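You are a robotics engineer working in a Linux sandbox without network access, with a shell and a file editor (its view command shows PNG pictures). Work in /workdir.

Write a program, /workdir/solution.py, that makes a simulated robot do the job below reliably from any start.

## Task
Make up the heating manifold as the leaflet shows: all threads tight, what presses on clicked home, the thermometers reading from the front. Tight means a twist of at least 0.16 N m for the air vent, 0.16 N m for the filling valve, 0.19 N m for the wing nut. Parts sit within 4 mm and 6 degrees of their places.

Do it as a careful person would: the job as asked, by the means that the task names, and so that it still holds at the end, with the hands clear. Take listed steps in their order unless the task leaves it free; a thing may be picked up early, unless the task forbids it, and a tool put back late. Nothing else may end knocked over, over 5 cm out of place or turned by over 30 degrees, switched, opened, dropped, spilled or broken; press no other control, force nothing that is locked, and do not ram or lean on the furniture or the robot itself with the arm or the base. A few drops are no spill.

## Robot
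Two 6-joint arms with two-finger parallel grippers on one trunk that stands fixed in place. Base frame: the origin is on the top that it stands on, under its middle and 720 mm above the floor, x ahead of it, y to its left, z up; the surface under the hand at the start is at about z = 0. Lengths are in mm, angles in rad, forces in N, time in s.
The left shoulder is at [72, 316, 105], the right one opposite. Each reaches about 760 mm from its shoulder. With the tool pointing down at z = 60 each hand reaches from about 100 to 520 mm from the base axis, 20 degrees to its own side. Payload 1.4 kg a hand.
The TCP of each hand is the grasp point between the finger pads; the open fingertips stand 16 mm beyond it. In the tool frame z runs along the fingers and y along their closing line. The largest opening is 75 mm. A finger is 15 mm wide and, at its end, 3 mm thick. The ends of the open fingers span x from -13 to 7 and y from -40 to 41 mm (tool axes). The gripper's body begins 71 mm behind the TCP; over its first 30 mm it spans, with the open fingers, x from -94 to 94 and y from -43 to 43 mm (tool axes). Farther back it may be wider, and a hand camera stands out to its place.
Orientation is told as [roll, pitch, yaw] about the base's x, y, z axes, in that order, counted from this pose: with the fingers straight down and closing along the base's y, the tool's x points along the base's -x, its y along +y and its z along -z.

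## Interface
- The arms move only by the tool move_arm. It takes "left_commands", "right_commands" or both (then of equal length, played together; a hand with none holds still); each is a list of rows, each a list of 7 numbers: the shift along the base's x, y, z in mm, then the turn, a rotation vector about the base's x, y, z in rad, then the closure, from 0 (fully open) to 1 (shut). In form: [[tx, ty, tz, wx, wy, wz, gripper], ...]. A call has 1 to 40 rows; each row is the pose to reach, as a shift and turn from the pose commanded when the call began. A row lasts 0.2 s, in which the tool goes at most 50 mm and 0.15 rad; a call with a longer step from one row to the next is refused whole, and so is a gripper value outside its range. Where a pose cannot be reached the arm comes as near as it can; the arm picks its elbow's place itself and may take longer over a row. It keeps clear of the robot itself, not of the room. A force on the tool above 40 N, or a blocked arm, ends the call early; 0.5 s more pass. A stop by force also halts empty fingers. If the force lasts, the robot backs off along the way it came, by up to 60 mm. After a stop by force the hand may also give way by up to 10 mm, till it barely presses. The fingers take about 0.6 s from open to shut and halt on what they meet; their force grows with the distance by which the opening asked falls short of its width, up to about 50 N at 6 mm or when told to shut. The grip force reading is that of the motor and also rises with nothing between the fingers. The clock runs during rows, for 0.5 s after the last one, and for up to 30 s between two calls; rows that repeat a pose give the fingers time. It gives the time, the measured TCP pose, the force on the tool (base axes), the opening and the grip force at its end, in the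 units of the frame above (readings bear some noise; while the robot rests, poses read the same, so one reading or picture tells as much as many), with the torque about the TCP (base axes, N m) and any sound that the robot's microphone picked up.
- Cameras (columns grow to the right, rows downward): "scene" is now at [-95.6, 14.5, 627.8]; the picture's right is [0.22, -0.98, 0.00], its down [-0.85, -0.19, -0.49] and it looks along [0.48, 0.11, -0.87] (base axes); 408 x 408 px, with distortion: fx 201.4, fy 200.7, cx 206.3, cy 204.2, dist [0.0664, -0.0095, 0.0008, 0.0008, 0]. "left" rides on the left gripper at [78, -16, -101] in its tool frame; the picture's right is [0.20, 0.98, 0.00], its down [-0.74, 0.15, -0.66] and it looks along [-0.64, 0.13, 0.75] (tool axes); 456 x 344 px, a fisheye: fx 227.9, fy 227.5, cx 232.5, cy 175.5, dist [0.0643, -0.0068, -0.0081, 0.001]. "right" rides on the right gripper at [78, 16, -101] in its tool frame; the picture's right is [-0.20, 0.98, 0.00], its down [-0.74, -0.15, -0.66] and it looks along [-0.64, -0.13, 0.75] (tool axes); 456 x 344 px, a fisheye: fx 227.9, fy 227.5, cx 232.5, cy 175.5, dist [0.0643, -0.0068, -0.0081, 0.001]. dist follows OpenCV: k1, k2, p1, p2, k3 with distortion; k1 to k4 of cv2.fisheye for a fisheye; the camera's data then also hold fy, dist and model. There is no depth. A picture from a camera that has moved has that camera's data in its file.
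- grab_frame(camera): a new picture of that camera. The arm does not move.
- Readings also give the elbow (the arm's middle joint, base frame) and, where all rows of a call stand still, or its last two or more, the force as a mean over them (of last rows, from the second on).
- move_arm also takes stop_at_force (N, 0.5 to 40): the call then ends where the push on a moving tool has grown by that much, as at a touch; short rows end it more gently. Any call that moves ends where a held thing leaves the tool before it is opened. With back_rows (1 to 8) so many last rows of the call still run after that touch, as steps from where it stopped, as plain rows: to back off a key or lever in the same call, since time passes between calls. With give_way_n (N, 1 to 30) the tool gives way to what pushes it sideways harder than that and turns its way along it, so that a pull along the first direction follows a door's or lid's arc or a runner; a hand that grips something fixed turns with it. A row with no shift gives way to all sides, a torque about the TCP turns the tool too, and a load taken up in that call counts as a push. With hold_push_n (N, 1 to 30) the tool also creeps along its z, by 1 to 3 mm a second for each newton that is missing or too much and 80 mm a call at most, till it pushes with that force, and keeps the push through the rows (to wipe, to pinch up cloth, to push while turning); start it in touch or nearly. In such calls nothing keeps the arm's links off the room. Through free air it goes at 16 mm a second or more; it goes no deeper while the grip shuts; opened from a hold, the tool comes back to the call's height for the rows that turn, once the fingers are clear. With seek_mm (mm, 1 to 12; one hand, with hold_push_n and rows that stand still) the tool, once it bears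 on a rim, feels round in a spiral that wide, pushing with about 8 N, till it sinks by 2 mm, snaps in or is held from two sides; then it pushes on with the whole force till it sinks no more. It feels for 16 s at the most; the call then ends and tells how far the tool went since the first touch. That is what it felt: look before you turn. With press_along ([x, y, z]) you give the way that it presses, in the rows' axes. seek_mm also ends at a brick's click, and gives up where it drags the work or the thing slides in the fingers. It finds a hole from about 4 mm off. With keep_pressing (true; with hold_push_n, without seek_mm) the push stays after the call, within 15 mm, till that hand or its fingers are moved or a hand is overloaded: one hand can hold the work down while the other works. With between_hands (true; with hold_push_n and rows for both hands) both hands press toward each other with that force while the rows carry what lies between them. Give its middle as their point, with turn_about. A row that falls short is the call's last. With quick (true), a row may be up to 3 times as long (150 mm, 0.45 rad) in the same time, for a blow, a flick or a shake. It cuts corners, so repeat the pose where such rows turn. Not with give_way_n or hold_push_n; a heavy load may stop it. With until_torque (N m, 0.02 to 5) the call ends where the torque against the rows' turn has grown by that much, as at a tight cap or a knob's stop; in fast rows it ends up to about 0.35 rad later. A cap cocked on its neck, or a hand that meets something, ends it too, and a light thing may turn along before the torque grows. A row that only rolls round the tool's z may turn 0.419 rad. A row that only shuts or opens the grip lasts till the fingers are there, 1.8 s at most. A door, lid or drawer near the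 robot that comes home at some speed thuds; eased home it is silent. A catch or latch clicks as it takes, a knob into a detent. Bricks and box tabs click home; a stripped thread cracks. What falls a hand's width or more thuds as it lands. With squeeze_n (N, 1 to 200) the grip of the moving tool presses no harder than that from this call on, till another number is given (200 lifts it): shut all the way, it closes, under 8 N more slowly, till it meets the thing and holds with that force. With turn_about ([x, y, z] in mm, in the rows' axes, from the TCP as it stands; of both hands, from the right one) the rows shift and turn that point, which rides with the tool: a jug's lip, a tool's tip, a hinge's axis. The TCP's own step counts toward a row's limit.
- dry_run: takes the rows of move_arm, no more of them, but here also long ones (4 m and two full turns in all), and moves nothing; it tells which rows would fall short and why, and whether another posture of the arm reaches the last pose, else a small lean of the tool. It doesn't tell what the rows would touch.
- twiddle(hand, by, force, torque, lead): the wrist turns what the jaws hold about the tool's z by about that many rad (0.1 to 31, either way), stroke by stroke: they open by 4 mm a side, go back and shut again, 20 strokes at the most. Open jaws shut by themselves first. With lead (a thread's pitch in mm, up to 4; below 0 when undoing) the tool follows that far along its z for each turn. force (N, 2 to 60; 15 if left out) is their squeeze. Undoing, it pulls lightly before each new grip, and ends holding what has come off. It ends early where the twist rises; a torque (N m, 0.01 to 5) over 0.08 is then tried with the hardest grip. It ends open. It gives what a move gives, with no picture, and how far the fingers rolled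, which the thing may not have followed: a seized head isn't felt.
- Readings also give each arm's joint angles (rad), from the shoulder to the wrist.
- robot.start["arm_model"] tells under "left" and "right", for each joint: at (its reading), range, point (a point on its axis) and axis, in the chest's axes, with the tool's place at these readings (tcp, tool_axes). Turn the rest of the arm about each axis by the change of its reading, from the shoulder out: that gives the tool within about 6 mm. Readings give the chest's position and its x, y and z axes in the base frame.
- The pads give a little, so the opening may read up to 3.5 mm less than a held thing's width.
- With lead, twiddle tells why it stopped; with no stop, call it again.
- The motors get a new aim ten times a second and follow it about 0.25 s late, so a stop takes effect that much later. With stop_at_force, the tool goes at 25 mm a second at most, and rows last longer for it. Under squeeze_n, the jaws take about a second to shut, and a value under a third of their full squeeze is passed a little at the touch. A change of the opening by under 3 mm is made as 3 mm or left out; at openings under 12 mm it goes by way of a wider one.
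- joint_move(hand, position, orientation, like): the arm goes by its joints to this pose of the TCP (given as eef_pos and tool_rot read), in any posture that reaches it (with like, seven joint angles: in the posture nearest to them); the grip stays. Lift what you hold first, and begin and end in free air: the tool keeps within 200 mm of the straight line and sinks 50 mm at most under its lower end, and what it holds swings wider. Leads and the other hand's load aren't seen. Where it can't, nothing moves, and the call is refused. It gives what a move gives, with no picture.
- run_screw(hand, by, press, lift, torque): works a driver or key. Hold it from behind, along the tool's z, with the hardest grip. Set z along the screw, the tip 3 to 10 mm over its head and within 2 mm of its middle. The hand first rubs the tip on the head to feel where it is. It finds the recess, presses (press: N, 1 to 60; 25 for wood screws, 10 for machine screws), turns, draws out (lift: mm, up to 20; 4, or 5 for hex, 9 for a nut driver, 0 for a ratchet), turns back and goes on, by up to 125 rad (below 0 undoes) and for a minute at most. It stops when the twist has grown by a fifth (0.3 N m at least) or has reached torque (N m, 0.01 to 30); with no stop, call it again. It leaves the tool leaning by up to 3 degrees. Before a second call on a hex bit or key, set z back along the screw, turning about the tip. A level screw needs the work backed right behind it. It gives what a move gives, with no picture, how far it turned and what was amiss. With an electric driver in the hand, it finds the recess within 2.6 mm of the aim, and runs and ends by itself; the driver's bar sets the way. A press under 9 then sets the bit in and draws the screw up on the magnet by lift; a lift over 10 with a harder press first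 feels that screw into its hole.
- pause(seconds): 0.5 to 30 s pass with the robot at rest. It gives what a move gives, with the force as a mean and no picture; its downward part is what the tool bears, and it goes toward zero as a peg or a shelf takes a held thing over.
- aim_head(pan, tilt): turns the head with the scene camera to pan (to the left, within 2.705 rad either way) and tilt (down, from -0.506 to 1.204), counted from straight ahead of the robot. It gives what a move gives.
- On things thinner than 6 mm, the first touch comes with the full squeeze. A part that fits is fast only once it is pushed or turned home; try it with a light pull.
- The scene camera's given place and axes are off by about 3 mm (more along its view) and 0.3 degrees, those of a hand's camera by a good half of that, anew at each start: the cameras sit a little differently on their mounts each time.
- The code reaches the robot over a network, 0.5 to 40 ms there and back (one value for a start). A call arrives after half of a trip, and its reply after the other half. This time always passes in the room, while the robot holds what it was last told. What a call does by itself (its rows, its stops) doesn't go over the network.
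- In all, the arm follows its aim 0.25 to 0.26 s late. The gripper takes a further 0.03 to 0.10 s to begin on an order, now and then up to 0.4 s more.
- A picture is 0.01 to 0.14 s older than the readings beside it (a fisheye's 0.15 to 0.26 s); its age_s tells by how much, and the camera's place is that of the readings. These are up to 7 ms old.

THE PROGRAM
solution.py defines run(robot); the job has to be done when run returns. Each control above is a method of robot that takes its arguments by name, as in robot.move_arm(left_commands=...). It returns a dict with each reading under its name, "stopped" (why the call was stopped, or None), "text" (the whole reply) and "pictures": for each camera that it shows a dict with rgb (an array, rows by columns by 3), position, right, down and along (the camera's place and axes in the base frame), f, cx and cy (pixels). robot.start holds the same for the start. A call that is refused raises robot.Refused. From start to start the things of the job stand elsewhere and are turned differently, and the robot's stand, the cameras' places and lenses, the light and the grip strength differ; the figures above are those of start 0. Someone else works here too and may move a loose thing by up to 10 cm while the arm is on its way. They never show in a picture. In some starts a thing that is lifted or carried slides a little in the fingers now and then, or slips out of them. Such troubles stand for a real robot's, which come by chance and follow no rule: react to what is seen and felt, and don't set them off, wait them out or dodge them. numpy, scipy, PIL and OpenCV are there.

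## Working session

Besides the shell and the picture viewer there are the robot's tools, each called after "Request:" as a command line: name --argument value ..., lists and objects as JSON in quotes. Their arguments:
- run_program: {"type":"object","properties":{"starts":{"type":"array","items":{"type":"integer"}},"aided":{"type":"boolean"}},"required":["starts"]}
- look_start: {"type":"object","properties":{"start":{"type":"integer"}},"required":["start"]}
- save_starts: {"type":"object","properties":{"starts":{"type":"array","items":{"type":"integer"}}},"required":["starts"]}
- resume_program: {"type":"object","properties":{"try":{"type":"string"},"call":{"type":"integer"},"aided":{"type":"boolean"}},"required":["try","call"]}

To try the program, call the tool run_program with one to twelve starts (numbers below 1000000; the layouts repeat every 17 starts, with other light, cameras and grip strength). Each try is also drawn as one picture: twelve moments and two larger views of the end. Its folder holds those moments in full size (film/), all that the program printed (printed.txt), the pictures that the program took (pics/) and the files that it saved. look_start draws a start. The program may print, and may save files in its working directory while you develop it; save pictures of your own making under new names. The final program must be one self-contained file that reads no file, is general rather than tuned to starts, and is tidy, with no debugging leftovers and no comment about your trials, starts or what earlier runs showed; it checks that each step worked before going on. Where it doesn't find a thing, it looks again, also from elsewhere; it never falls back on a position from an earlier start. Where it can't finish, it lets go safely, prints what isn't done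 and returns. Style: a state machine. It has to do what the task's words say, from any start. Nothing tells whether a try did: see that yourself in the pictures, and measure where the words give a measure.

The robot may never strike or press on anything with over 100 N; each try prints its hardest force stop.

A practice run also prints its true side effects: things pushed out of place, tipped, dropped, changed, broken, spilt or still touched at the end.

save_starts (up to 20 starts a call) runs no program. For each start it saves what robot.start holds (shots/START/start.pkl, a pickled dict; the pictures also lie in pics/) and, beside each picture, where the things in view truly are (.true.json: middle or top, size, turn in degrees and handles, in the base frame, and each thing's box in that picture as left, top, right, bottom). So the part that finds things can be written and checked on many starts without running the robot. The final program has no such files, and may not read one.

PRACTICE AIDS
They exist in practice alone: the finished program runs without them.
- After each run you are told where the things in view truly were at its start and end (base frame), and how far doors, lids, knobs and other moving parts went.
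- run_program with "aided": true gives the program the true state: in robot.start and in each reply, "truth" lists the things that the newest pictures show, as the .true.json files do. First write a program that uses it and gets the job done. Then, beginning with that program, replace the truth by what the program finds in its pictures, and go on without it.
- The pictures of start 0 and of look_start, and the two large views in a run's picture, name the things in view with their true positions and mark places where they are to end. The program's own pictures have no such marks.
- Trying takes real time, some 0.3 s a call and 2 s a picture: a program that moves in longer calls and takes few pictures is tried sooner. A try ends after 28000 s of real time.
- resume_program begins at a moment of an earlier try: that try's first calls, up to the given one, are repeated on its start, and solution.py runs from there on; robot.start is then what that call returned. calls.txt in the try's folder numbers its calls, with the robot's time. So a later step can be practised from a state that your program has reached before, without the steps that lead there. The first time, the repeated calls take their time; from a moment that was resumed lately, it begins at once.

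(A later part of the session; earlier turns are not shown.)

Request:
run_program --starts '[109,110,111,112,115,116,118,121,122,130]'

```text
start 109: the program ran to its end; ended at 3895 s after 2642 calls; force stops 0; side effects: none; picture: runs/025_start109/film.png
truly, at the start (base frame, mm): red-ended bar middle [199.0, 193.0, 26.0], turned 85.0 degrees; blue-ended bar middle [237.0, -244.0, 26.0], turned -86.0 degrees; clamp middle [415.0, -340.0, 9.0], turned 0.0 degrees; clamp middle [501.0, -397.0, 9.0], turned -176.0 degrees; control unit middle [578.0, 298.0, 17.0], turned 120.0 degrees; wing nut middle [453.0, -561.0, 9.0], turned 85.0 degrees; wing nut middle [603.0, -279.0, 9.0], turned 42.0 degrees; flow meter middle [322.0, 187.0, 28.0], turned -103.0 degrees; flow meter middle [298.0, 281.0, 28.0], turned -71.0 degrees; flow meter middle [338.0, 356.0, 28.0], turned -87.0 degrees; flow meter middle [357.0, 435.0, 12.0], turned 53.0 degrees; actuator middle [343.0, -253.0, 20.0], turned 32.0 degrees; actuator middle [358.0, -339.0, 20.0], turned -13.0 degrees; actuator middle [150.0, -494.0, 20.0], turned -59.0 degrees; actuator middle [334.0, -538.0, 20.0], turned 105.0 degrees; red thermometer middle [519.0, 195.0, 13.0], turned -71.0 degrees
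truly, at the end (base frame, mm): red-ended bar middle [445.0, -42.0, 45.0], turned -91.0 degrees; blue-ended bar middle [335.0, -39.0, 45.0], turned -91.0 degrees; clamp middle [400.0, 70.0, 55.0], turned 89.0 degrees; clamp middle [397.0, -170.0, 55.0], turned 88.0 degrees; control unit middle [513.0, -50.0, 21.0], turned -90.0 degrees; wing nut middle [398.0, -169.0, 75.0], turned -83.0 degrees; wing nut middle [400.0, 71.0, 75.0], turned 142.0 degrees; flow meter middle [454.0, -76.0, 86.0], turned -85.0 degrees; flow meter middle [455.0, 24.0, 86.0], turned -120.0 degrees; flow meter middle [454.0, -26.0, 86.0], turned -87.0 degrees; flow meter middle [453.0, -126.0, 86.0], turned 172.0 degrees; actuator middle [345.0, 27.0, 83.0], turned -110.0 degrees; actuator middle [343.0, -123.0, 83.0], turned 119.0 degrees; actuator middle [344.0, -23.0, 83.0], turned -40.0 degrees; actuator middle [343.0, -73.0, 83.0], turned -168.0 degrees; red thermometer middle [456.0, 109.0, 74.0], turned -91.0 degrees
done: control unit
done: red bar
done: blue bar
done: right clamp
trouble: the clamp does not go onto its place
done: left clamp
trouble: the hand does not get down to the wing nut
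done: right wing nut
trouble: the hand does not get down to the wing nut
done: left wing nut
done: flow meter 1
done: flow meter 2
done: flow meter 3
done: flow meter 4
done: actuator 1
done: actuator 2
done: actuator 3
done: actuator 4
done: red thermometer
done: blue thermometer
done: filling valve
done: air vent
the manifold is made up

start 110: the program ran to its end; ended at 3640 s after 2364 calls; force stops 0; side effects: none; picture: runs/025_start110/film.png
truly, at the start (base frame, mm): red-ended bar middle [216.0, 302.0, 26.0], turned -95.0 degrees; blue-ended bar middle [234.0, -114.0, 26.0], turned -91.0 degrees; clamp middle [324.0, -346.0, 9.0], turned 6.0 degrees; clamp middle [613.0, -378.0, 9.0], turned 43.0 degrees; control unit middle [496.0, 312.0, 17.0], turned -86.0 degrees; wing nut middle [441.0, -168.0, 9.0], turned -44.0 degrees; wing nut middle [410.0, -301.0, 9.0], turned 17.0 degrees; flow meter middle [312.0, 239.0, 28.0], turned -79.0 degrees; flow meter middle [337.0, 289.0, 28.0], turned -106.0 degrees; flow meter middle [362.0, 353.0, 28.0], turned -99.0 degrees; flow meter middle [406.0, 500.0, 12.0], turned 127.0 degrees; actuator middle [342.0, -194.0, 20.0], turned 83.0 degrees; actuator middle [243.0, -420.0, 20.0], turned 172.0 degrees; actuator middle [556.0, -259.0, 20.0], turned -34.0 degrees; actuator middle [439.0, -484.0, 20.0], turned -126.0 degrees; red thermometer middle [430.0, 258.0, 13.0], turned -91.0 degrees
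truly, at the end (base frame, mm): red-ended bar middle [446.0, 59.0, 45.0], turned -91.0 degrees; blue-ended bar middle [336.0, 61.0, 45.0], turned -91.0 degrees; clamp middle [397.0, -71.0, 55.0], turned -91.0 degrees; clamp middle [400.0, 171.0, 55.0], turned -91.0 degrees; control unit middle [513.0, 49.0, 21.0], turned -91.0 degrees; wing nut middle [398.0, -70.0, 75.0], turned -72.0 degrees; wing nut middle [401.0, 170.0, 75.0], turned -107.0 degrees; flow meter middle [455.0, 125.0, 86.0], turned -89.0 degrees; flow meter middle [454.0, 25.0, 86.0], turned -178.0 degrees; flow meter middle [454.0, 75.0, 86.0], turned 157.0 degrees; flow meter middle [453.0, -25.0, 86.0], turned 102.0 degrees; actuator middle [343.0, 27.0, 83.0], turned -102.0 degrees; actuator middle [344.0, 77.0, 83.0], turned 84.0 degrees; actuator middle [343.0, -23.0, 83.0], turned -116.0 degrees; actuator middle [345.0, 127.0, 83.0], turned -73.0 degrees; red thermometer middle [456.0, 210.0, 74.0], turned -90.0 degrees
trouble: the control unit does not snap home
trouble: the control unit does not snap home
done: control unit
done: red bar
done: blue bar
done: right clamp
done: left clamp
trouble: the wing nut lies otherwise than thought
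done: right wing nut
done: left wing nut
done: flow meter 1
done: flow meter 2
done: flow meter 3
done: flow meter 4
done: actuator 1
done: actuator 2
done: actuator 3
done: actuator 4
done: red thermometer
trouble: the blue thermometer does not snap home
trouble: the blue thermometer does not snap home
done: blue thermometer
done: filling valve
done: air vent
the manifold is made up

start 111: the program ran to its end; ended at 3416 s after 2289 calls; force stops 0; side effects: none; picture: runs/025_start111/film.png
truly, at the start (base frame, mm): red-ended bar middle [185.0, 139.0, 26.0], turned 100.0 degrees; blue-ended bar middle [181.0, -315.0, 26.0], turned -84.0 degrees; clamp middle [299.0, -412.0, 9.0], turned -169.0 degrees; clamp middle [442.0, -363.0, 9.0], turned -179.0 degrees; control unit middle [517.0, 327.0, 17.0], turned 40.0 degrees; wing nut middle [497.0, -485.0, 9.0], turned 79.0 degrees; wing nut middle [545.0, -307.0, 9.0], turned 141.0 degrees; flow meter middle [348.0, 114.0, 28.0], turned -109.0 degrees; flow meter middle [283.0, 147.0, 28.0], turned -91.0 degrees; flow meter middle [327.0, 234.0, 12.0], turned 14.0 degrees; flow meter middle [394.0, 359.0, 12.0], turned 92.0 degrees; actuator middle [382.0, -420.0, 20.0], turned 103.0 degrees; actuator middle [500.0, -384.0, 20.0], turned -84.0 degrees; actuator middle [350.0, -604.0, 20.0], turned 59.0 degrees; red thermometer middle [402.0, 95.0, 13.0], turned 178.0 degrees; blue thermometer middle [400.0, 203.0, 13.0], turned -89.0 degrees
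truly, at the end (base frame, mm): red-ended bar middle [446.0, -88.0, 45.0], turned -90.0 degrees; blue-ended bar middle [337.0, -88.0, 45.0], turned -90.0 degrees; clamp middle [399.0, -218.0, 55.0], turned -90.0 degrees; clamp middle [401.0, 23.0, 55.0], turned 88.0 degrees; control unit middle [514.0, -98.0, 21.0], turned -90.0 degrees; wing nut middle [400.0, -218.0, 75.0], turned -80.0 degrees; wing nut middle [401.0, 22.0, 75.0], turned 54.0 degrees; flow meter middle [455.0, -72.0, 86.0], turned -77.0 degrees; flow meter middle [455.0, -22.0, 86.0], turned -84.0 degrees; flow meter middle [455.0, -122.0, 86.0], turned 127.0 degrees; flow meter middle [455.0, -172.0, 86.0], turned -162.0 degrees; actuator middle [345.0, -122.0, 83.0], turned 170.0 degrees; actuator middle [345.0, -72.0, 83.0], turned -67.0 degrees; actuator middle [345.0, -22.0, 83.0], turned 97.0 degrees; actuator middle [345.0, -172.0, 83.0], turned -138.0 degrees; red thermometer middle [455.0, 63.0, 75.0], turned -90.0 degrees
trouble: the red thermometer lies otherwise than thought
done: control unit
done: red bar
done: blue bar
done: right clamp
done: left clamp
done: right wing nut
trouble: the left arm was stopped (stopped in row 1 (left hand): the held thing left the tool; the commanded pose is now the measured one)
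done: left wing nut
done: flow meter 1
done: flow meter 2
done: flow meter 3
done: flow meter 4
trouble: the right arm was stopped (stopped in row 8 (right hand): the held thing left the tool; the commanded pose is now the measured one)
done: actuator 1
done: actuator 2
trouble: the actuator lies otherwise than thought
done: actuator 3
done: actuator 4
done: red thermometer
done: blue thermometer
done: filling valve
done: air vent
the manifold is made up

start 112: the program ran to its end; ended at 3539 s after 2286 calls; force stops 0; side effects: none; picture: runs/025_start112/film.png
truly, at the start (base frame, mm): red-ended bar middle [212.0, 207.0, 26.0], turned 107.0 degrees; blue-ended bar middle [246.0, -366.0, 26.0], turned -90.0 degrees; clamp middle [168.0, -383.0, 9.0], turned 15.0 degrees; clamp middle [492.0, -410.0, 9.0], turned -95.0 degrees; control unit middle [421.0, 275.0, 17.0], turned -84.0 degrees; wing nut middle [537.0, -477.0, 9.0], turned -139.0 degrees; wing nut middle [662.0, -567.0, 9.0], turned -177.0 degrees; flow meter middle [331.0, 59.0, 28.0], turned -88.0 degrees; flow meter middle [387.0, 151.0, 28.0], turned -98.0 degrees; flow meter middle [339.0, 136.0, 28.0], turned -86.0 degrees; flow meter middle [356.0, 322.0, 28.0], turned -91.0 degrees; actuator middle [362.0, -398.0, 20.0], turned 84.0 degrees; actuator middle [559.0, -344.0, 20.0], turned 80.0 degrees; actuator middle [390.0, -488.0, 20.0], turned 92.0 degrees; actuator middle [345.0, -625.0, 20.0], turned 107.0 degrees; red thermometer middle [494.0, 90.0, 13.0], turned -123.0 degrees
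truly, at the end (base frame, mm): red-ended bar middle [445.0, -139.0, 45.0], turned -90.0 degrees; blue-ended bar middle [335.0, -140.0, 45.0], turned -90.0 degrees; clamp middle [399.0, -30.0, 55.0], turned 91.0 degrees; clamp middle [398.0, -269.0, 55.0], turned -90.0 degrees; control unit middle [513.0, -149.0, 21.0], turned -90.0 degrees; wing nut middle [399.0, -269.0, 75.0], turned -84.0 degrees; wing nut middle [399.0, -29.0, 75.0], turned -49.0 degrees; flow meter middle [454.0, -73.0, 86.0], turned 87.0 degrees; flow meter middle [454.0, -173.0, 86.0], turned -60.0 degrees; flow meter middle [454.0, -123.0, 86.0], turned -53.0 degrees; flow meter middle [454.0, -223.0, 86.0], turned 130.0 degrees; actuator middle [343.0, -224.0, 83.0], turned -126.0 degrees; actuator middle [343.0, -174.0, 83.0], turned -77.0 degrees; actuator middle [344.0, -74.0, 83.0], turned -136.0 degrees; actuator middle [344.0, -124.0, 83.0], turned -161.0 degrees; red thermometer middle [454.0, 12.0, 74.0], turned -90.0 degrees
trouble: the red thermometer lies otherwise than thought
trouble: the left arm was stopped (stopped in row 7 (left hand): the held thing left the tool; the commanded pose is now the measured one)
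trouble: the right arm was stopped (stopped in row 7 (right hand): the held thing left the tool; the commanded pose is now the measured one)
done: control unit
done: red bar
done: blue bar
done: right clamp
done: left clamp
done: right wing nut
done: left wing nut
done: flow meter 1
done: flow meter 2
done: flow meter 3
done: flow meter 4
done: actuator 1
done: actuator 2
trouble: the right arm was stopped (stopped in row 8 (right hand): the held thing left the tool; the commanded pose is now the measured one)
done: actuator 3
done: actuator 4
done: red thermometer
done: blue thermometer
done: filling valve
trouble: the right arm was stopped (stopped in row 7 (right hand): the held thing left the tool; the commanded pose is now the measured one)
done: air vent
the manifold is made up

start 115: the program ran to its end; ended at 4759 s after 3802 calls; force stops 18, the hardest at 60 N; side effects: none; picture: runs/025_start115/film.png
truly, at the start (base frame, mm): red-ended bar middle [256.0, 167.0, 26.0], turned -90.0 degrees; blue-ended bar middle [244.0, -285.0, 26.0], turned -90.0 degrees; clamp middle [422.0, -343.0, 9.0], turned 6.0 degrees; clamp middle [511.0, -345.0, 9.0], turned 8.0 degrees; control unit middle [154.0, 182.0, 17.0], turned 62.0 degrees; wing nut middle [263.0, -518.0, 9.0], turned -23.0 degrees; wing nut middle [672.0, -411.0, 9.0], turned -49.0 degrees; flow meter middle [325.0, 199.0, 28.0], turned -113.0 degrees; flow meter middle [400.0, 224.0, 28.0], turned -99.0 degrees; flow meter middle [463.0, 278.0, 28.0], turned -117.0 degrees; flow meter middle [366.0, 350.0, 28.0], turned -60.0 degrees; actuator middle [342.0, -265.0, 20.0], turned 136.0 degrees; actuator middle [152.0, -228.0, 20.0], turned 77.0 degrees; actuator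 middle [323.0, -344.0, 20.0], turned 33.0 degrees; actuator middle [334.0, -459.0, 20.0], turned 46.0 degrees; red thermometer middle [413.0, 158.0, 13.0], turned -64.0 degrees
truly, at the end (base frame, mm): red-ended bar middle [384.0, -9.0, 45.0], turned -104.0 degrees; blue-ended bar middle [277.0, 18.0, 45.0], turned -104.0 degrees; clamp middle [307.0, -122.0, 56.0], turned -104.0 degrees; clamp middle [366.0, 109.0, 55.0], turned 78.0 degrees; control unit middle [448.0, -34.0, 21.0], turned 76.0 degrees; wing nut middle [253.0, -536.0, 8.0], turned -129.0 degrees; wing nut middle [366.0, 110.0, 75.0], turned 142.0 degrees; flow meter middle [408.0, 53.0, 86.0], turned -99.0 degrees; flow meter middle [396.0, 4.0, 86.0], turned -45.0 degrees; flow meter middle [384.0, -44.0, 86.0], turned 113.0 degrees; flow meter middle [216.0, 79.0, 13.0], turned -36.0 degrees; actuator middle [277.0, -17.0, 83.0], turned -35.0 degrees; actuator middle [289.0, 31.0, 83.0], turned 60.0 degrees; actuator middle [301.0, 80.0, 83.0], turned 116.0 degrees; actuator middle [265.0, -66.0, 83.0], turned -96.0 degrees; red thermometer middle [429.0, 135.0, 74.0], turned -104.0 degrees
opped (stopped in row 12 (left hand): the force on the tool passed its limit at 43 N (the readings are from after the stop); the commanded pose is now the measured one)
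trouble: the left arm was stopped (stopped in row 12 (left hand): the force on the tool passed its limit at 43 N (the readings are from after the stop); the commanded pose is now the measured one)
trouble: the left arm was stopped (stopped in row 11 (left hand): the force on the tool passed its limit at 44 N (the readings are from after the stop); the commanded pose is now the measured one)
trouble: the left arm was stopped (stopped in row 12 (left hand): the force on the tool passed its limit at 43 N (the readings are from after the stop); the commanded pose is now the measured one)
trouble: the left arm was stopped (stopped in row 12 (left hand): the force on the tool passed its limit at 45 N (the readings are from after the stop); the commanded pose is now the measured one)
trouble: the left arm was stopped (stopped in row 12 (left hand): the force on the tool passed its limit at 42 N (the readings are from after the stop); the commanded pose is now the measured one)
trouble: the left arm was stopped (stopped in row 11 (left hand): the force on the tool passed its limit at 46 N (the readings are from after the stop); the commanded pose is now the measured one)
trouble: the left arm was stopped (stopped in row 12 (left hand): the force on the tool passed its limit at 44 N (the readings are from after the stop); the commanded pose is now the measured one)
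trouble: the left arm was stopped (stopped in row 12 (left hand): the force on the tool passed its limit at 44 N (the readings are from after the stop); the commanded pose is now the measured one)
trouble: the left arm was stopped (stopped in row 11 (left hand): the force on the tool passed its limit at 44 N (the readings are from after the stop); the commanded pose is now the measured one)
trouble: the right arm was stopped (stopped in row 8 (right hand): the held thing left the tool; the commanded pose is now the measured one)
trouble: the right arm was stopped (it fell short)
trouble: the manifold cannot be made out
done: actuator 1
trouble: the actuator is not where it was
done: actuator 2
done: actuator 3
trouble: the actuator is not where it was
trouble: the actuator upside down is not where it was
done: actuator 4
done: red thermometer
done: blue thermometer
done: filling valve
done: air vent
not done: right wing nut, flow meter 4

start 116: the program ran to its end; ended at 4163 s after 2810 calls; force stops 0; side effects: none; picture: runs/025_start116/film.png
truly, at the start (base frame, mm): red-ended bar middle [238.0, 118.0, 26.0], turned -86.0 degrees; blue-ended bar middle [190.0, -383.0, 26.0], turned 93.0 degrees; clamp middle [670.0, -344.0, 9.0], turned 165.0 degrees; clamp middle [438.0, -306.0, 9.0], turned -135.0 degrees; control unit middle [482.0, 415.0, 17.0], turned -85.0 degrees; wing nut middle [408.0, -505.0, 9.0], turned -97.0 degrees; wing nut middle [570.0, -495.0, 9.0], turned 17.0 degrees; flow meter middle [316.0, 191.0, 28.0], turned -70.0 degrees; flow meter middle [355.0, 246.0, 28.0], turned -89.0 degrees; flow meter middle [419.0, 351.0, 28.0], turned -84.0 degrees; flow meter middle [358.0, 314.0, 28.0], turned -59.0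 degrees; actuator middle [354.0, -429.0, 20.0], turned -158.0 degrees; actuator middle [322.0, -581.0, 20.0], turned -37.0 degrees; actuator middle [214.0, -128.0, 20.0], turned -17.0 degrees; actuator middle [595.0, -593.0, 20.0], turned -18.0 degrees; red thermometer middle [417.0, 189.0, 13.0], turned -60.0 degrees
truly, at the end (base frame, mm): red-ended bar middle [447.0, -35.0, 45.0], turned -91.0 degrees; blue-ended bar middle [336.0, -35.0, 45.0], turned -91.0 degrees; clamp middle [400.0, 73.0, 55.0], turned 90.0 degrees; clamp middle [398.0, -166.0, 55.0], turned -91.0 degrees; control unit middle [514.0, -48.0, 21.0], turned -91.0 degrees; wing nut middle [398.0, -167.0, 75.0], turned -84.0 degrees; wing nut middle [401.0, 73.0, 75.0], turned 56.0 degrees; flow meter middle [454.0, -119.0, 86.0], turned -40.0 degrees; flow meter middle [456.0, 31.0, 86.0], turned -61.0 degrees; flow meter middle [455.0, -69.0, 86.0], turned -81.0 degrees; flow meter middle [455.0, -19.0, 86.0], turned 118.0 degrees; actuator middle [344.0, -119.0, 83.0], turned -142.0 degrees; actuator middle [345.0, -19.0, 83.0], turned -169.0 degrees; actuator middle [346.0, 31.0, 83.0], turned -125.0 degrees; actuator middle [344.0, -69.0, 83.0], turned -116.0 degrees; red thermometer middle [457.0, 116.0, 74.0], turned -90.0 degrees
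trouble: the red thermometer lies otherwise than thought
done: control unit
done: red bar
done: blue bar
done: right clamp
trouble: the fingers did not close on the clamp as they should
trouble: the clamp is not where it was
trouble: the right arm was stopped (stopped in row 5 (right hand): the held thing left the tool; the commanded pose is now the measured one)
trouble: what was taken for the clamp is the clamp on its back
trouble: what was taken for the clamp on its back is the clamp
done: left clamp
done: right wing nut
trouble: the fingers did not close on the wing nut as they should
trouble: the wing nut lies otherwise than thought
done: left wing nut
done: flow meter 1
done: flow meter 2
done: flow meter 3
done: flow meter 4
trouble: the right arm was stopped (stopped in row 16 (right hand): the held thing left the tool; the commanded pose is now the measured one)
done: actuator 1
trouble: the right arm was stopped (stopped in row 16 (right hand): the held thing left the tool; the commanded pose is now the measured one)
done: actuator 2
done: actuator 3
done: actuator 4
done: red thermometer
trouble: the left arm was stopped (stopped in row 8 (left hand): the held thing left the tool; the commanded pose is now the measured one)
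trouble: the blue thermometer lies otherwise than thought
done: blue thermometer
done: filling valve
done: air vent
the manifold is made up

start 118: the program ran to its end; ended at 3715 s after 2233 calls; force stops 0; side effects: none; picture: runs/025_start118/film.png
truly, at the start (base frame, mm): red-ended bar middle [194.0, 185.0, 26.0], turned -97.0 degrees; blue-ended bar middle [215.0, -220.0, 26.0], turned -84.0 degrees; clamp middle [488.0, -366.0, 9.0], turned 129.0 degrees; clamp middle [393.0, -493.0, 9.0], turned -91.0 degrees; control unit middle [595.0, 261.0, 17.0], turned -51.0 degrees; wing nut middle [370.0, -367.0, 9.0], turned -38.0 degrees; flow meter middle [290.0, 203.0, 28.0], turned -96.0 degrees; flow meter middle [359.0, 160.0, 28.0], turned -104.0 degrees; flow meter middle [312.0, 329.0, 28.0], turned -112.0 degrees; flow meter middle [277.0, 424.0, 12.0], turned 91.0 degrees; actuator middle [373.0, -434.0, 20.0], turned 82.0 degrees; actuator middle [626.0, -340.0, 20.0], turned 99.0 degrees; actuator middle [534.0, -252.0, 20.0], turned 129.0 degrees; actuator middle [389.0, -563.0, 20.0], turned -163.0 degrees; red thermometer middle [422.0, 159.0, 13.0], turned -127.0 degrees; blue thermometer middle [440.0, 296.0, 13.0], turned -68.0 degrees
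truly, at the end (base frame, mm): red-ended bar middle [445.0, -43.0, 45.0], turned -90.0 degrees; blue-ended bar middle [336.0, -42.0, 45.0], turned -91.0 degrees; clamp middle [398.0, -170.0, 55.0], turned 90.0 degrees; clamp middle [401.0, 70.0, 55.0], turned -91.0 degrees; control unit middle [513.0, -50.0, 21.0], turned -90.0 degrees; wing nut middle [399.0, -169.0, 75.0], turned -65.0 degrees; wing nut middle [400.0, 71.0, 75.0], turned -131.0 degrees; flow meter middle [454.0, 23.0, 86.0], turned 123.0 degrees; flow meter middle [454.0, -27.0, 86.0], turned -148.0 degrees; flow meter middle [453.0, -77.0, 86.0], turned -109.0 degrees; flow meter middle [453.0, -127.0, 86.0], turned -169.0 degrees; actuator middle [345.0, -27.0, 83.0], turned -98.0 degrees; actuator middle [343.0, -127.0, 83.0], turned 154.0 degrees; actuator middle [345.0, 23.0, 83.0], turned 174.0 degrees; actuator middle [344.0, -77.0, 83.0], turned -92.0 degrees; red thermometer middle [455.0, 108.0, 74.0], turned -91.0 degrees
trouble: the red thermometer lies otherwise than thought
done: control unit
done: red bar
done: blue bar
done: right clamp
done: left clamp
done: right wing nut
done: left wing nut
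done: flow meter 1
done: flow meter 2
done: flow meter 3
done: flow meter 4
done: actuator 1
done: actuator 2
done: actuator 3
done: actuator 4
done: red thermometer
done: blue thermometer
done: filling valve
done: air vent
the manifold is made up

start 121: the program ran to its end; ended at 4065 s after 2544 calls; force stops 0; side effects: none; picture: runs/025_start121/film.png
truly, at the start (base frame, mm): red-ended bar middle [213.0, 182.0, 26.0], turned -90.0 degrees; blue-ended bar middle [178.0, -228.0, 26.0], turned 90.0 degrees; clamp middle [495.0, -423.0, 9.0], turned -93.0 degrees; clamp middle [239.0, -525.0, 9.0], turned 97.0 degrees; control unit middle [523.0, 273.0, 17.0], turned 165.0 degrees; wing nut middle [432.0, -369.0, 9.0], turned -11.0 degrees; wing nut middle [301.0, -413.0, 9.0], turned -28.0 degrees; flow meter middle [419.0, 183.0, 28.0], turned -86.0 degrees; flow meter middle [357.0, 187.0, 28.0], turned -102.0 degrees; flow meter middle [326.0, 282.0, 28.0], turned -120.0 degrees; flow meter middle [403.0, 361.0, 28.0], turned -79.0 degrees; actuator middle [480.0, -486.0, 20.0], turned 157.0 degrees; actuator middle [300.0, -266.0, 20.0], turned -108.0 degrees; actuator middle [424.0, -269.0, 20.0], turned -122.0 degrees; actuator middle [561.0, -513.0, 20.0], turned 169.0 degrees; red thermometer middle [477.0, 152.0, 13.0], turned -78.0 degrees
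truly, at the end (base frame, mm): red-ended bar middle [442.0, -37.0, 45.0], turned -90.0 degrees; blue-ended bar middle [332.0, -38.0, 45.0], turned -89.0 degrees; clamp middle [398.0, -169.0, 55.0], turned -89.0 degrees; clamp middle [394.0, 70.0, 55.0], turned 90.0 degrees; control unit middle [510.0, -47.0, 21.0], turned 91.0 degrees; wing nut middle [397.0, -169.0, 75.0], turned -73.0 degrees; wing nut middle [394.0, 71.0, 75.0], turned 49.0 degrees; flow meter middle [451.0, -121.0, 86.0], turned 150.0 degrees; flow meter middle [450.0, 29.0, 86.0], turned -40.0 degrees; flow meter middle [451.0, -21.0, 86.0], turned 129.0 degrees; flow meter middle [451.0, -71.0, 86.0], turned 109.0 degrees; actuator middle [341.0, -72.0, 83.0], turned 171.0 degrees; actuator middle [339.0, 28.0, 83.0], turned -160.0 degrees; actuator middle [340.0, -22.0, 83.0], turned -58.0 degrees; actuator middle [342.0, -122.0, 83.0], turned 171.0 degrees; red thermometer middle [449.0, 114.0, 74.0], turned -90.0 degrees
done: control unit
done: red bar
trouble: the left arm was stopped (stopped in row 11 (left hand): the held thing left the tool; the commanded pose is now the measured one)
done: blue bar
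done: right clamp
done: left clamp
trouble: the hand does not get down to the wing nut
trouble: the right arm was stopped (stopped in row 9 (right hand): the held thing left the tool; the commanded pose is now the measured one)
done: right wing nut
trouble: the fingers did not close on the wing nut as they should
done: left wing nut
done: flow meter 1
done: flow meter 2
done: flow meter 3
done: flow meter 4
done: actuator 1
done: actuator 2
done: actuator 3
done: actuator 4
done: red thermometer
done: blue thermometer
done: filling valve
done: air vent
the manifold is made up

start 122: the program ran to its end; ended at 3313 s after 2159 calls; force stops 0; side effects: none; picture: runs/025_start122/film.png
truly, at the start (base frame, mm): red-ended bar middle [204.0, 232.0, 26.0], turned -100.0 degrees; blue-ended bar middle [156.0, -184.0, 26.0], turned -91.0 degrees; clamp middle [588.0, -498.0, 9.0], turned 87.0 degrees; clamp middle [470.0, -274.0, 9.0], turned 1.0 degrees; control unit middle [453.0, 379.0, 17.0], turned -9.0 degrees; wing nut middle [409.0, -220.0, 9.0], turned 142.0 degrees; wing nut middle [360.0, -403.0, 9.0], turned 37.0 degrees; flow meter middle [429.0, 289.0, 28.0], turned -122.0 degrees; flow meter middle [301.0, 193.0, 28.0], turned -113.0 degrees; flow meter middle [331.0, 309.0, 28.0], turned -82.0 degrees; flow meter middle [335.0, 382.0, 12.0], turned -3.0 degrees; actuator middle [287.0, -280.0, 20.0], turned -81.0 degrees; actuator middle [379.0, -508.0, 20.0], turned 139.0 degrees; actuator middle [406.0, -318.0, 20.0], turned 47.0 degrees; actuator middle [528.0, -388.0, 20.0], turned 155.0 degrees; red thermometer middle [529.0, 201.0, 13.0], turned -125.0 degrees
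truly, at the end (base frame, mm): red-ended bar middle [446.0, 8.0, 45.0], turned -91.0 degrees; blue-ended bar middle [335.0, 8.0, 45.0], turned -91.0 degrees; clamp middle [401.0, 120.0, 55.0], turned 90.0 degrees; clamp middle [398.0, -118.0, 55.0], turned -91.0 degrees; control unit middle [513.0, 0.0, 21.0], turned -90.0 degrees; wing nut middle [398.0, -119.0, 75.0], turned -65.0 degrees; wing nut middle [401.0, 121.0, 75.0], turned -117.0 degrees; flow meter middle [456.0, 74.0, 86.0], turned -159.0 degrees; flow meter middle [454.0, -26.0, 86.0], turned 174.0 degrees; flow meter middle [455.0, 24.0, 86.0], turned -70.0 degrees; flow meter middle [454.0, -76.0, 86.0], turned -172.0 degrees; actuator middle [345.0, 74.0, 83.0], turned -147.0 degrees; actuator middle [343.0, -76.0, 83.0], turned -1.0 degrees; actuator middle [344.0, 24.0, 83.0], turned -81.0 degrees; actuator middle [343.0, -26.0, 83.0], turned -12.0 degrees; red thermometer middle [457.0, 159.0, 74.0], turned -91.0 degrees
done: control unit
done: red bar
done: blue bar
done: right clamp
done: left clamp
done: right wing nut
trouble: the wing nut lies otherwise than thought
done: left wing nut
done: flow meter 1
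done: flow meter 2
done: flow meter 3
done: flow meter 4
done: actuator 1
done: actuator 2
done: actuator 3
trouble: the right arm was stopped (stopped in row 16 (right hand): the held thing left the tool; the commanded pose is now the measured one)
done: actuator 4
trouble: the red thermometer lies otherwise than thought
done: red thermometer
done: blue thermometer
done: filling valve
done: air vent
the manifold is made up

start 130: the program ran to its end; ended at 3801 s after 2736 calls; force stops 0; side effects: none; picture: runs/025_start130/film.png
truly, at the start (base frame, mm): red-ended bar middle [213.0, 48.0, 26.0], turned 82.0 degrees; blue-ended bar middle [248.0, -354.0, 26.0], turned -89.0 degrees; clamp middle [401.0, -613.0, 9.0], turned -18.0 degrees; clamp middle [519.0, -401.0, 9.0], turned 2.0 degrees; control unit middle [568.0, 175.0, 17.0], turned -80.0 degrees; wing nut middle [337.0, -643.0, 9.0], turned 12.0 degrees; flow meter middle [346.0, 94.0, 28.0], turned -64.0 degrees; flow meter middle [409.0, 79.0, 28.0], turned -101.0 degrees; flow meter middle [377.0, 165.0, 28.0], turned -119.0 degrees; flow meter middle [414.0, 275.0, 12.0], turned -171.0 degrees; actuator middle [134.0, -220.0, 20.0], turned 137.0 degrees; actuator middle [708.0, -431.0, 20.0], turned 62.0 degrees; actuator middle [385.0, -378.0, 20.0], turned 94.0 degrees; actuator middle [263.0, -636.0, 20.0], turned 68.0 degrees; red thermometer middle [509.0, 63.0, 13.0], turned -99.0 degrees; blue thermometer middle [498.0, 139.0, 13.0], turned -77.0 degrees
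truly, at the end (base frame, mm): red-ended bar middle [443.0, -141.0, 45.0], turned -90.0 degrees; blue-ended bar middle [333.0, -139.0, 45.0], turned -90.0 degrees; clamp middle [397.0, -30.0, 55.0], turned 89.0 degrees; clamp middle [396.0, -269.0, 55.0], turned -91.0 degrees; control unit middle [568.0, 175.0, 17.0], turned -80.0 degrees; wing nut middle [396.0, -269.0, 75.0], turned -87.0 degrees; wing nut middle [398.0, -29.0, 75.0], turned 129.0 degrees; flow meter middle [452.0, -125.0, 86.0], turned -21.0 degrees; flow meter middle [452.0, -75.0, 86.0], turned -31.0 degrees; flow meter middle [451.0, -175.0, 86.0], turned -82.0 degrees; flow meter middle [451.0, -225.0, 86.0], turned -148.0 degrees; actuator middle [341.0, -173.0, 83.0], turned -35.0 degrees; actuator middle [341.0, -223.0, 83.0], turned -1.0 degrees; actuator middle [342.0, -73.0, 83.0], turned -173.0 degrees; actuator middle [342.0, -123.0, 83.0], turned -65.0 degrees; red thermometer middle [453.0, 10.0, 74.0], turned -90.0 degrees
done: red bar
done: blue bar
done: right clamp
done: left clamp
done: right wing nut
trouble: the wing nut lies otherwise than thought
trouble: the wing nut lies otherwise than thought
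trouble: the right arm was stopped (stopped in row 7 (right hand): the held thing left the tool; the commanded pose is now the measured one)
trouble: the right arm was stopped (stopped in row 3 (right hand): the held thing left the tool; the commanded pose is now the measured one)
done: left wing nut
done: flow meter 1
done: flow meter 2
done: flow meter 3
done: flow meter 4
done: actuator 1
done: actuator 2
trouble: the left arm was stopped (it fell short)
trouble: the right arm was stopped (it fell short)
trouble: the right arm has no clear way
done: actuator 3
trouble: the right arm has no clear way
trouble: the right arm has no clear way
trouble: the hand does not get down to the actuator
done: actuator 4
done: red thermometer
done: blue thermometer
done: filling valve
done: air vent
not done: control unit
```

```bash
cd /workdir; ls; ls runs | tail -12; cat runs/025_start115/printed.txt | head -60; echo ------; cat runs/025_start130/printed.txt | head -40
```

```text
bak
dev
log.txt
pics
pics.pkl
runs
shots
solution.py
src
start0
v
024_start92
024_start93
025_start109
025_start110
025_start111
025_start112
025_start115
025_start116
025_start118
025_start121
025_start122
025_start130
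trouble: the red thermometer lies otherwise than thought
done: control unit
done: red bar
done: blue bar
done: right clamp
trouble: the fingers did not close on the clamp as they should
done: left clamp
trouble: the right arm was stopped (stopped in row 9 (right hand): the held thing left the tool; the commanded pose is now the measured one)
trouble: there is no room to set the wing nut down
trouble: the right arm was stopped (stopped in row 2 (right hand): the force on the tool passed its limit at 60 N (the readings are from after the stop); the commanded pose is now the measured one)
trouble: the wing nut is not where it was
trouble: the right arm was stopped (stopped in row 11 (right hand): the held thing left the tool; the commanded pose is now the measured one)
trouble: the hand does not get down to the wing nut
trouble: the wing nut lies otherwise than thought
trouble: the fingers did not close on the wing nut as they should
trouble: the right arm has no clear way
trouble: the right arm has no clear way
trouble: the wing nut lies otherwise than thought
trouble: the right arm has no clear way
trouble: the right arm has no clear way
trouble: the fingers did not close on the wing nut as they should
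trouble: the wing nut lies otherwise than thought
trouble: the fingers did not close on the wing nut as they should
trouble: the wing nut lies otherwise than thought
trouble: the right arm was stopped (stopped in row 7 (right hand): the held thing left the tool; the commanded pose is now the measured one)
trouble: the fingers did not close on the wing nut as they should
trouble: the fingers did not close on the wing nut as they should
trouble: the fingers did not close on the wing nut as they should
trouble: the wing nut lies otherwise than thought
trouble: there is no room to set the wing nut down
done: left wing nut
done: flow meter 1
done: flow meter 2
done: flow meter 3
trouble: the left arm was stopped (stopped in row 17 (left hand): the held thing left the tool; the commanded pose is now the measured one)
trouble: the left arm was stopped (stopped in row 10 (left hand): the force on the tool passed its limit at 43 N (the readings are from after the stop); the commanded pose is now the measured one)
trouble: the left arm was stopped (stopped in row 10 (left hand): the force on the tool passed its limit at 44 N (the readings are from after the stop); the commanded pose is now the measured one)
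trouble: the left arm was stopped (stopped in row 11 (left hand): the force on the tool passed its limit at 44 N (the readings are from after the stop); the commanded pose is now the measured one)
trouble: the left arm was stopped (stopped in row 12 (left hand): the force on the tool passed its limit at 44 N (the readings are from after the stop); the commanded pose is now the measured one)
trouble: the left arm was stopped (stopped in row 12 (left hand): the force on the tool passed its limit at 44 N (the readings are from after the stop); the commanded pose is now the measured one)
trouble: the left arm was stopped (stopped in row 11 (left hand): the force on the tool passed its limit at 45 N (the readings are from after the stop); the commanded pose is now the measured one)
trouble: the left arm was stopped (stopped in row 12 (left hand): the force on the tool passed its limit at 44 N (the readings are from after the stop); the commanded pose is now the measured one)
trouble: the left arm was stopped (stopped in row 12 (left hand): the force on the tool passed its limit at 43 N (the readings are from after the stop); the commanded pose is now the measured one)
trouble: the left arm was stopped (stopped in row 12 (left hand): the force on the tool passed its limit at 43 N (the readings are from after the stop); the commanded pose is now the measured one)
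trouble: the left arm was stopped (stopped in row 11 (left hand): the force on the tool passed its limit at 44 N (the readings are from after the stop); the commanded pose is now the measured one)
trouble: the left arm was stopped (stopped in row 12 (left hand): the force on the tool passed its limit at 43 N (the readings are from after the stop); the commanded pose is now the measured one)
trouble: the left arm was stopped (stopped in row 12 (left hand): the force on the tool passed its limit at 45 N (the readings are from after the stop); the commanded pose is now the measured one)
trouble: the left arm was stopped (stopped in row 12 (left hand): the force on the tool passed its limit at 42 N (the readings are from after the stop); the commanded pose is now the measured one)
trouble: the left arm was stopped (stopped in row 11 (left hand): the force on the tool passed its limit at 46 N (the readings are from after the stop); the commanded pose is now the measured one)
trouble: the left arm was stopped (stopped in row 12 (left hand): the force on the tool passed its limit at 44 N (the readings are from after the stop); the commanded pose is now the measured one)
trouble: the left arm was stopped (stopped in row 12 (left hand): the force on the tool passed its limit at 44 N (the readings are from after the stop); the commanded pose is now the measured one)
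trouble: the left arm was stopped (stopped in row 11 (left hand): the force on the tool passed its limit at 44 N (the readings are from after the stop); the commanded pose is now the measured one)
trouble: the right arm was stopped (stopped in row 8 (right hand): the held thing left the tool; the commanded pose is now the measured one)
trouble: the right arm was stopped (it fell short)
trouble: the manifold cannot be made out
done: actuator 1
trouble: the actuator is not where it was
done: actuator 2
done: actuator 3
trouble: the actuator is not where it was
------
done: red bar
done: blue bar
done: right clamp
done: left clamp
done: right wing nut
trouble: the wing nut lies otherwise than thought
trouble: the wing nut lies otherwise than thought
trouble: the right arm was stopped (stopped in row 7 (right hand): the held thing left the tool; the commanded pose is now the measured one)
trouble: the right arm was stopped (stopped in row 3 (right hand): the held thing left the tool; the commanded pose is now the measured one)
done: left wing nut
done: flow meter 1
done: flow meter 2
done: flow meter 3
done: flow meter 4
done: actuator 1
done: actuator 2
trouble: the left arm was stopped (it fell short)
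trouble: the right arm was stopped (it fell short)
trouble: the right arm has no clear way
done: actuator 3
trouble: the right arm has no clear way
trouble: the right arm has no clear way
trouble: the hand does not get down to the actuator
done: actuator 4
done: red thermometer
done: blue thermometer
done: filling valve
done: air vent
not done: control unit
```

```bash
cd /workdir; ls -ld --time-style=full-iso runs/025_* | awk '{print $6,$7,$9}'; ls -l --time-style=full-iso solution.py; cmp solution.py bak/tidy_r025.py && echo "solution.py = tidy r025"; python3 dev/lint.py solution.py | tail -5; tail -12 runs/025_start115/printed.txt; ls runs/025_start130 runs/025_start130/film | head -30
```

```text
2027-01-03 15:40:10.709814340 runs/025_start109
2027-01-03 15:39:14.925812301 runs/025_start110
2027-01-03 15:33:28.629799644 runs/025_start111
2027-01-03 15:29:52.089791730 runs/025_start112
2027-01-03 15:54:25.461845580 runs/025_start115
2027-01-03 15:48:02.357831578 runs/025_start116
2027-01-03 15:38:59.901811752 runs/025_start118
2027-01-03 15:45:45.089826561 runs/025_start121
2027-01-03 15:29:30.325790934 runs/025_start122
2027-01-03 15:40:15.153814502 runs/025_start130
-rw-r--r-- 1 agent agent 160011 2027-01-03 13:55:33.645720417 +0000 solution.py
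solution.py = tidy r025
attrs never read set()
attrs never set set()
long lines 0 max 120 lines 3022
done: actuator 1
trouble: the actuator is not where it was
done: actuator 2
done: actuator 3
trouble: the actuator is not where it was
trouble: the actuator upside down is not where it was
done: actuator 4
done: red thermometer
done: blue thermometer
done: filling valve
done: air vent
not done: right wing nut, flow meter 4
runs/025_start130:
calls.txt
film
film.png
pics
printed.txt
solution.py

runs/025_start130/film:
00_0s.png
01_55s.png
02_147s.png
03_357s.png
04_695s.png
05_962s.png
06_1325s.png
07_1641s.png
08_2238s.png
09_3062s.png
10_3399s.png
11_3801s.png
```

```bash
cd /workdir; cat src/l_job.py
```

```text
# --------------------------------------------------------------------------------------------- the job

MOST_TRIES, MOST_SETBACKS, MOST_TIME = 20, 150, 11000


class Job(Joining):
    """The state machine. Each state is a method that gives the next one; any Trouble leads to recover.

    survey -> clear -> choose -> pick -> offer -> fasten -> check -> choose ... -> finish
    A part that is in the way, or can't be fitted as it lies, goes by set_down; a missing one is sought in search.
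    """

    def __init__(self, robot):
        super().__init__(robot)
        self.places = leaflet_places()
        self.place, self.move, self.trouble = self.places[0], None, None
        self.setbacks, self.in_a_row, self.shifts, self.searched = 0, 0, 0, set()

    def run(self, state=None):
        state = state or self.survey
        while state is not None:
            try:
                log('STATE', state.__name__)
                state = state()
            except (Trouble, self.robot.Refused) as trouble:
                say('trouble:', trouble)
                log('TROUBLE', trouble)
                self.trouble, self.setbacks, self.in_a_row = trouble, self.setbacks + 1, self.in_a_row + 1
                state = self.recover if self.setbacks < MOST_SETBACKS and self.in_a_row < 8 else self.finish

    def survey(self):
        self.take_stock()
        return self.clear

    def clear(self):
        """Moves parts away from where the bars will overhang the plate."""
        room = self.room
        for part in room.loose() * (not room.mounted()):
            margin = 8 if part.kind.proper.weight > 1 else 32
            if part.merit > 0.2 and self.shifts < 10 and room.from_bars(apply(part.pose, part.kind.hull)).min() < margin:
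                self.move, self.shifts = self.shifting(part), self.shifts + 1
                if self.move is not None:
                    return self.pick
        return self.choose

    def shifting(self, part):
        """A move that sets a loose part down elsewhere on the bench, or None."""
        place = next((place for place in self.places if place.kind is part.kind.proper and not place.part), None)
        move = place and self.planner.plan(part, place.pose(self.room.plate), 1)
        log('CLEAR', part.kind.name, part.middle, move and move.cost)
        return move

    def making_room(self, parts):
        """A move that takes a loose neighbour away from one of these parts, or None."""
        near = [other for part, other in itertools.product(parts, self.room.loose())
                if other is not part and min(part.merit, other.merit) > CONVINCING
                and other.shape.distance(apply(inverse(other.pose), part.middle)[None], 60.0)[0] < part.kind.widths[0] / 2 + 25]
        return next(filter(None, map(self.shifting, near)), None)

    def choose(self):
        """Takes up the leaflet's next step and plans the next move for it."""
        room = self.room
        place = next((place for place in self.places if not place.done and place.tries < MOST_TRIES), None)
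        if place is None or max(arm.reply['t'] for arm in self.arms) > MOST_TIME or any(
                not other.done and other.step < place.step and other.kind.joint == 'lay' for other in self.places):
            return self.finish
        if place is not self.place:
            self.planner.barred = []
        self.place, self.in_a_row = place, 0
        place.tries += 1
        parts = [place.part] if place.part else sorted(room.loose(place.kind), key=lambda part: -part.merit)
        parts = [part for part in parts if part.merit > 0.2] or parts[:place.kind in self.searched]
        self.move = self.turning_move(place.part) if place.part and place.kind.joint == 'screw' else None
        for part in sorted(parts, key=lambda part: length(part.middle - room.plate.pose[:3, 3]) - 400 * min(part.merit, 0.5)):
            if self.move is not None and (part.place or self.move.cost < REGRASP_COST + 2):
                break
            move = self.planner.plan(part, place.pose(room.plate))
            if move is not None and (self.move is None or move.cost < self.move.cost) and not (part.place and move.stops is not None):
                self.move = move
        if self.move is None and place.kind in self.searched:
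            self.move = self.making_room(parts)
        if self.move is not None:
            m = self.move  # dev
            log('PLAN', place.label, m.part.middle, 'merit', m.part.merit, m.arm.hand, 'cost', m.cost, 'final', m.stops is None, 'tilt', angle_between((m.part.pose @ m.part.kind.grasps[m.number])[:3, 2], -EZ))
            return self.pick
        log('NO PLAN', place.label, [part.middle for part in parts])
        self.planner.barred = []
        self.places.sort(key=lambda other: (other.step, other is place))
        for part in parts:
            if part.place is None:
                self.forget(part, part.middle)
        return self.search

    def search(self):
        self.look_for(self.place.kind, self.trail)
        self.searched.add(self.place.kind)
        self.place.tries += 2 * (not self.room.loose(self.place.kind))
        return self.choose

    def pick(self):
        arm, part = self.move.arm, self.move.part
        self.take_hold(self.move)
        self.in_a_row = 0
        if part.place is not None:
            arm.heard = ''
            self.sight_seat(arm, self.place)
            return self.fasten
        arm.rise(HOVER)
        self.measure_hold(arm, arm.look(), askew=part.kind.loose[self.move.number])
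        return self.offer if self.move.stops is None else self.set_down

    def set_down(self):
        self.lay_down(self.move.arm, self.move.stops)
        return self.clear

    def offer(self):
        self.put_on(self.move.arm, self.place)
        self.place.part, self.move.part.place = self.move.part, self.place
        return self.fasten

    def fasten(self):
        arm, place = self.move.arm, self.place
        if place.kind.joint == 'press':
            self.press_home(arm, place)
        elif place.kind.joint == 'lay':
            self.straighten(arm, place)
        place.fast = place.kind.joint != 'screw' or self.screw_home(arm, place)
        self.let_go(arm, self.left_at(arm))
        return self.check

    def left_at(self, arm):
        """Where the load stands on its place."""
        place = self.place
        turn = heading((inverse(place.seen) @ arm.tool() @ arm.held)[:3, 0]) * (place.kind.joint == 'screw')
        height = np.clip(self.above(arm, place), 0, place.kind.lodged) * (not place.fast)
        return shift(z=height) @ place.pose(self.room.plate) @ place.turn @ spin(EZ, turn)

    def check(self):
        """Looks at the part that has just been left on the manifold, and decides whether the step is done."""
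        place, part = self.place, self.place.part
        seat = place.pose(self.room.plate) @ place.turn
        T = self.measure_seated(part, self.move.arm.look())
        if T is not None and place.kind.joint == 'lay':
            place.fast = length(T[:3, 3]) < 4.5 and length(difference(T, np.eye(4))[3:]) < 0.1
        elif T is not None:
            place.fast &= length(T[:2, 3]) < 8 and angle_between(T[:3, 2], EZ) < 0.2
        if place.fast:
            place.done = True
            if T is not None and not place.kind.round:
                part.pose = seat @ shift(*T[:2, 3] * ('bar' in place.label)) @ spin(EZ, heading(T[:3, 0]))
            say('done:', place.label)
            log('DONE', place.label)
        elif T is not None:
            part.pose = seat @ T
            if place.kind.joint == 'lay' or T[2, 3] > place.kind.lodged + 2 and not place.threaded:
                part.place = place.part = None
        elif not place.threaded:
            self.forget(part, part.middle)
        return self.choose

    def recover(self):
        """Frees the arms after a setback, and goes on from what the hand then holds."""
        if isinstance(self.trouble, (Barred, Unseen)) and self.move is not None:
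            self.planner.barred += [self.sought, (self.move.arm, self.move.arm.q)]
        for arm in self.arms:
            part, place, empty = arm.load, self.place, isinstance(self.trouble, Slipped) or arm.width < 3
            if part is not None and place.seen is not None and self.move.stops is None:
                dropped_on = empty and length(self.offset(arm, place)[:2]) < 12
                entered = part.place is not None and self.above(arm, place) < place.kind.lodged + 2
                if dropped_on or entered or place.threaded:
                    place.part, part.place, place.fast = part, place, arm.snapped()
                    part.pose, arm.load = self.left_at(arm), None
                else:
                    part.place = place.part = None
            if arm.load is None and place.part and self.move and arm is self.move.arm and not place.done:
                arm.back_off(HOVER, max(arm.opening, place.kind.widths[0] + 16))
                return self.check
            if arm.load is not None and empty:
                self.lose(arm)
            elif arm.adrift:
                arm.back_off(30, 0 if arm.load else max(arm.opening, arm.width + 16))
        if not self.calibrated:
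            return self.survey
        if isinstance(self.trouble, Unseen):
            self.find_manifold()
        if self.move is None or self.move.arm.load is None:
            if isinstance(self.trouble, NoWay):
                self.place.tries -= 0.75
            return self.clear
        if self.move.stops is None and self.in_a_row < 2 and not isinstance(self.trouble, NoWay):
            return self.offer
        self.move.stops = self.refuges(self.move.part)
        return self.set_down

    def refuges(self, part):
        """Poses on the bench in which the load may be left; a round one is to lie as it did when it was taken up."""
        T = part.settled(part.middle + EZ)
        rests = [shift(*-T[:2, 3]) @ T] if part.kind.round else part.kind.rests[:2]
        stops = np.concatenate(self.planner.stations(part, rests)[0])
        if self.in_a_row > 3:
            self.planner.barred = []
        return np.r_[stops, [T, part.pose]] if self.room.from_bars(T[:3, 3]) > 40 else stops

    def put_away(self, arm):
        if arm.load is not None and arm.load.place is None:
            self.planner.barred = []
            self.lay_down(arm, self.refuges(arm.load))

    def finish(self):
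        """Takes the hands clear, with nothing in them, and says what is not done."""
        for arm, step in itertools.product(self.arms, (self.put_away, self.let_down, self.park)):
            try:
                step(arm)
            except (Trouble, self.robot.Refused) as trouble:
                say('trouble:', trouble)
        undone = [place.label for place in self.places if not place.done]
        say('not done: ' + ', '.join(undone) if undone else 'the manifold is made up')


def run(robot):
    Job(robot).run()
```

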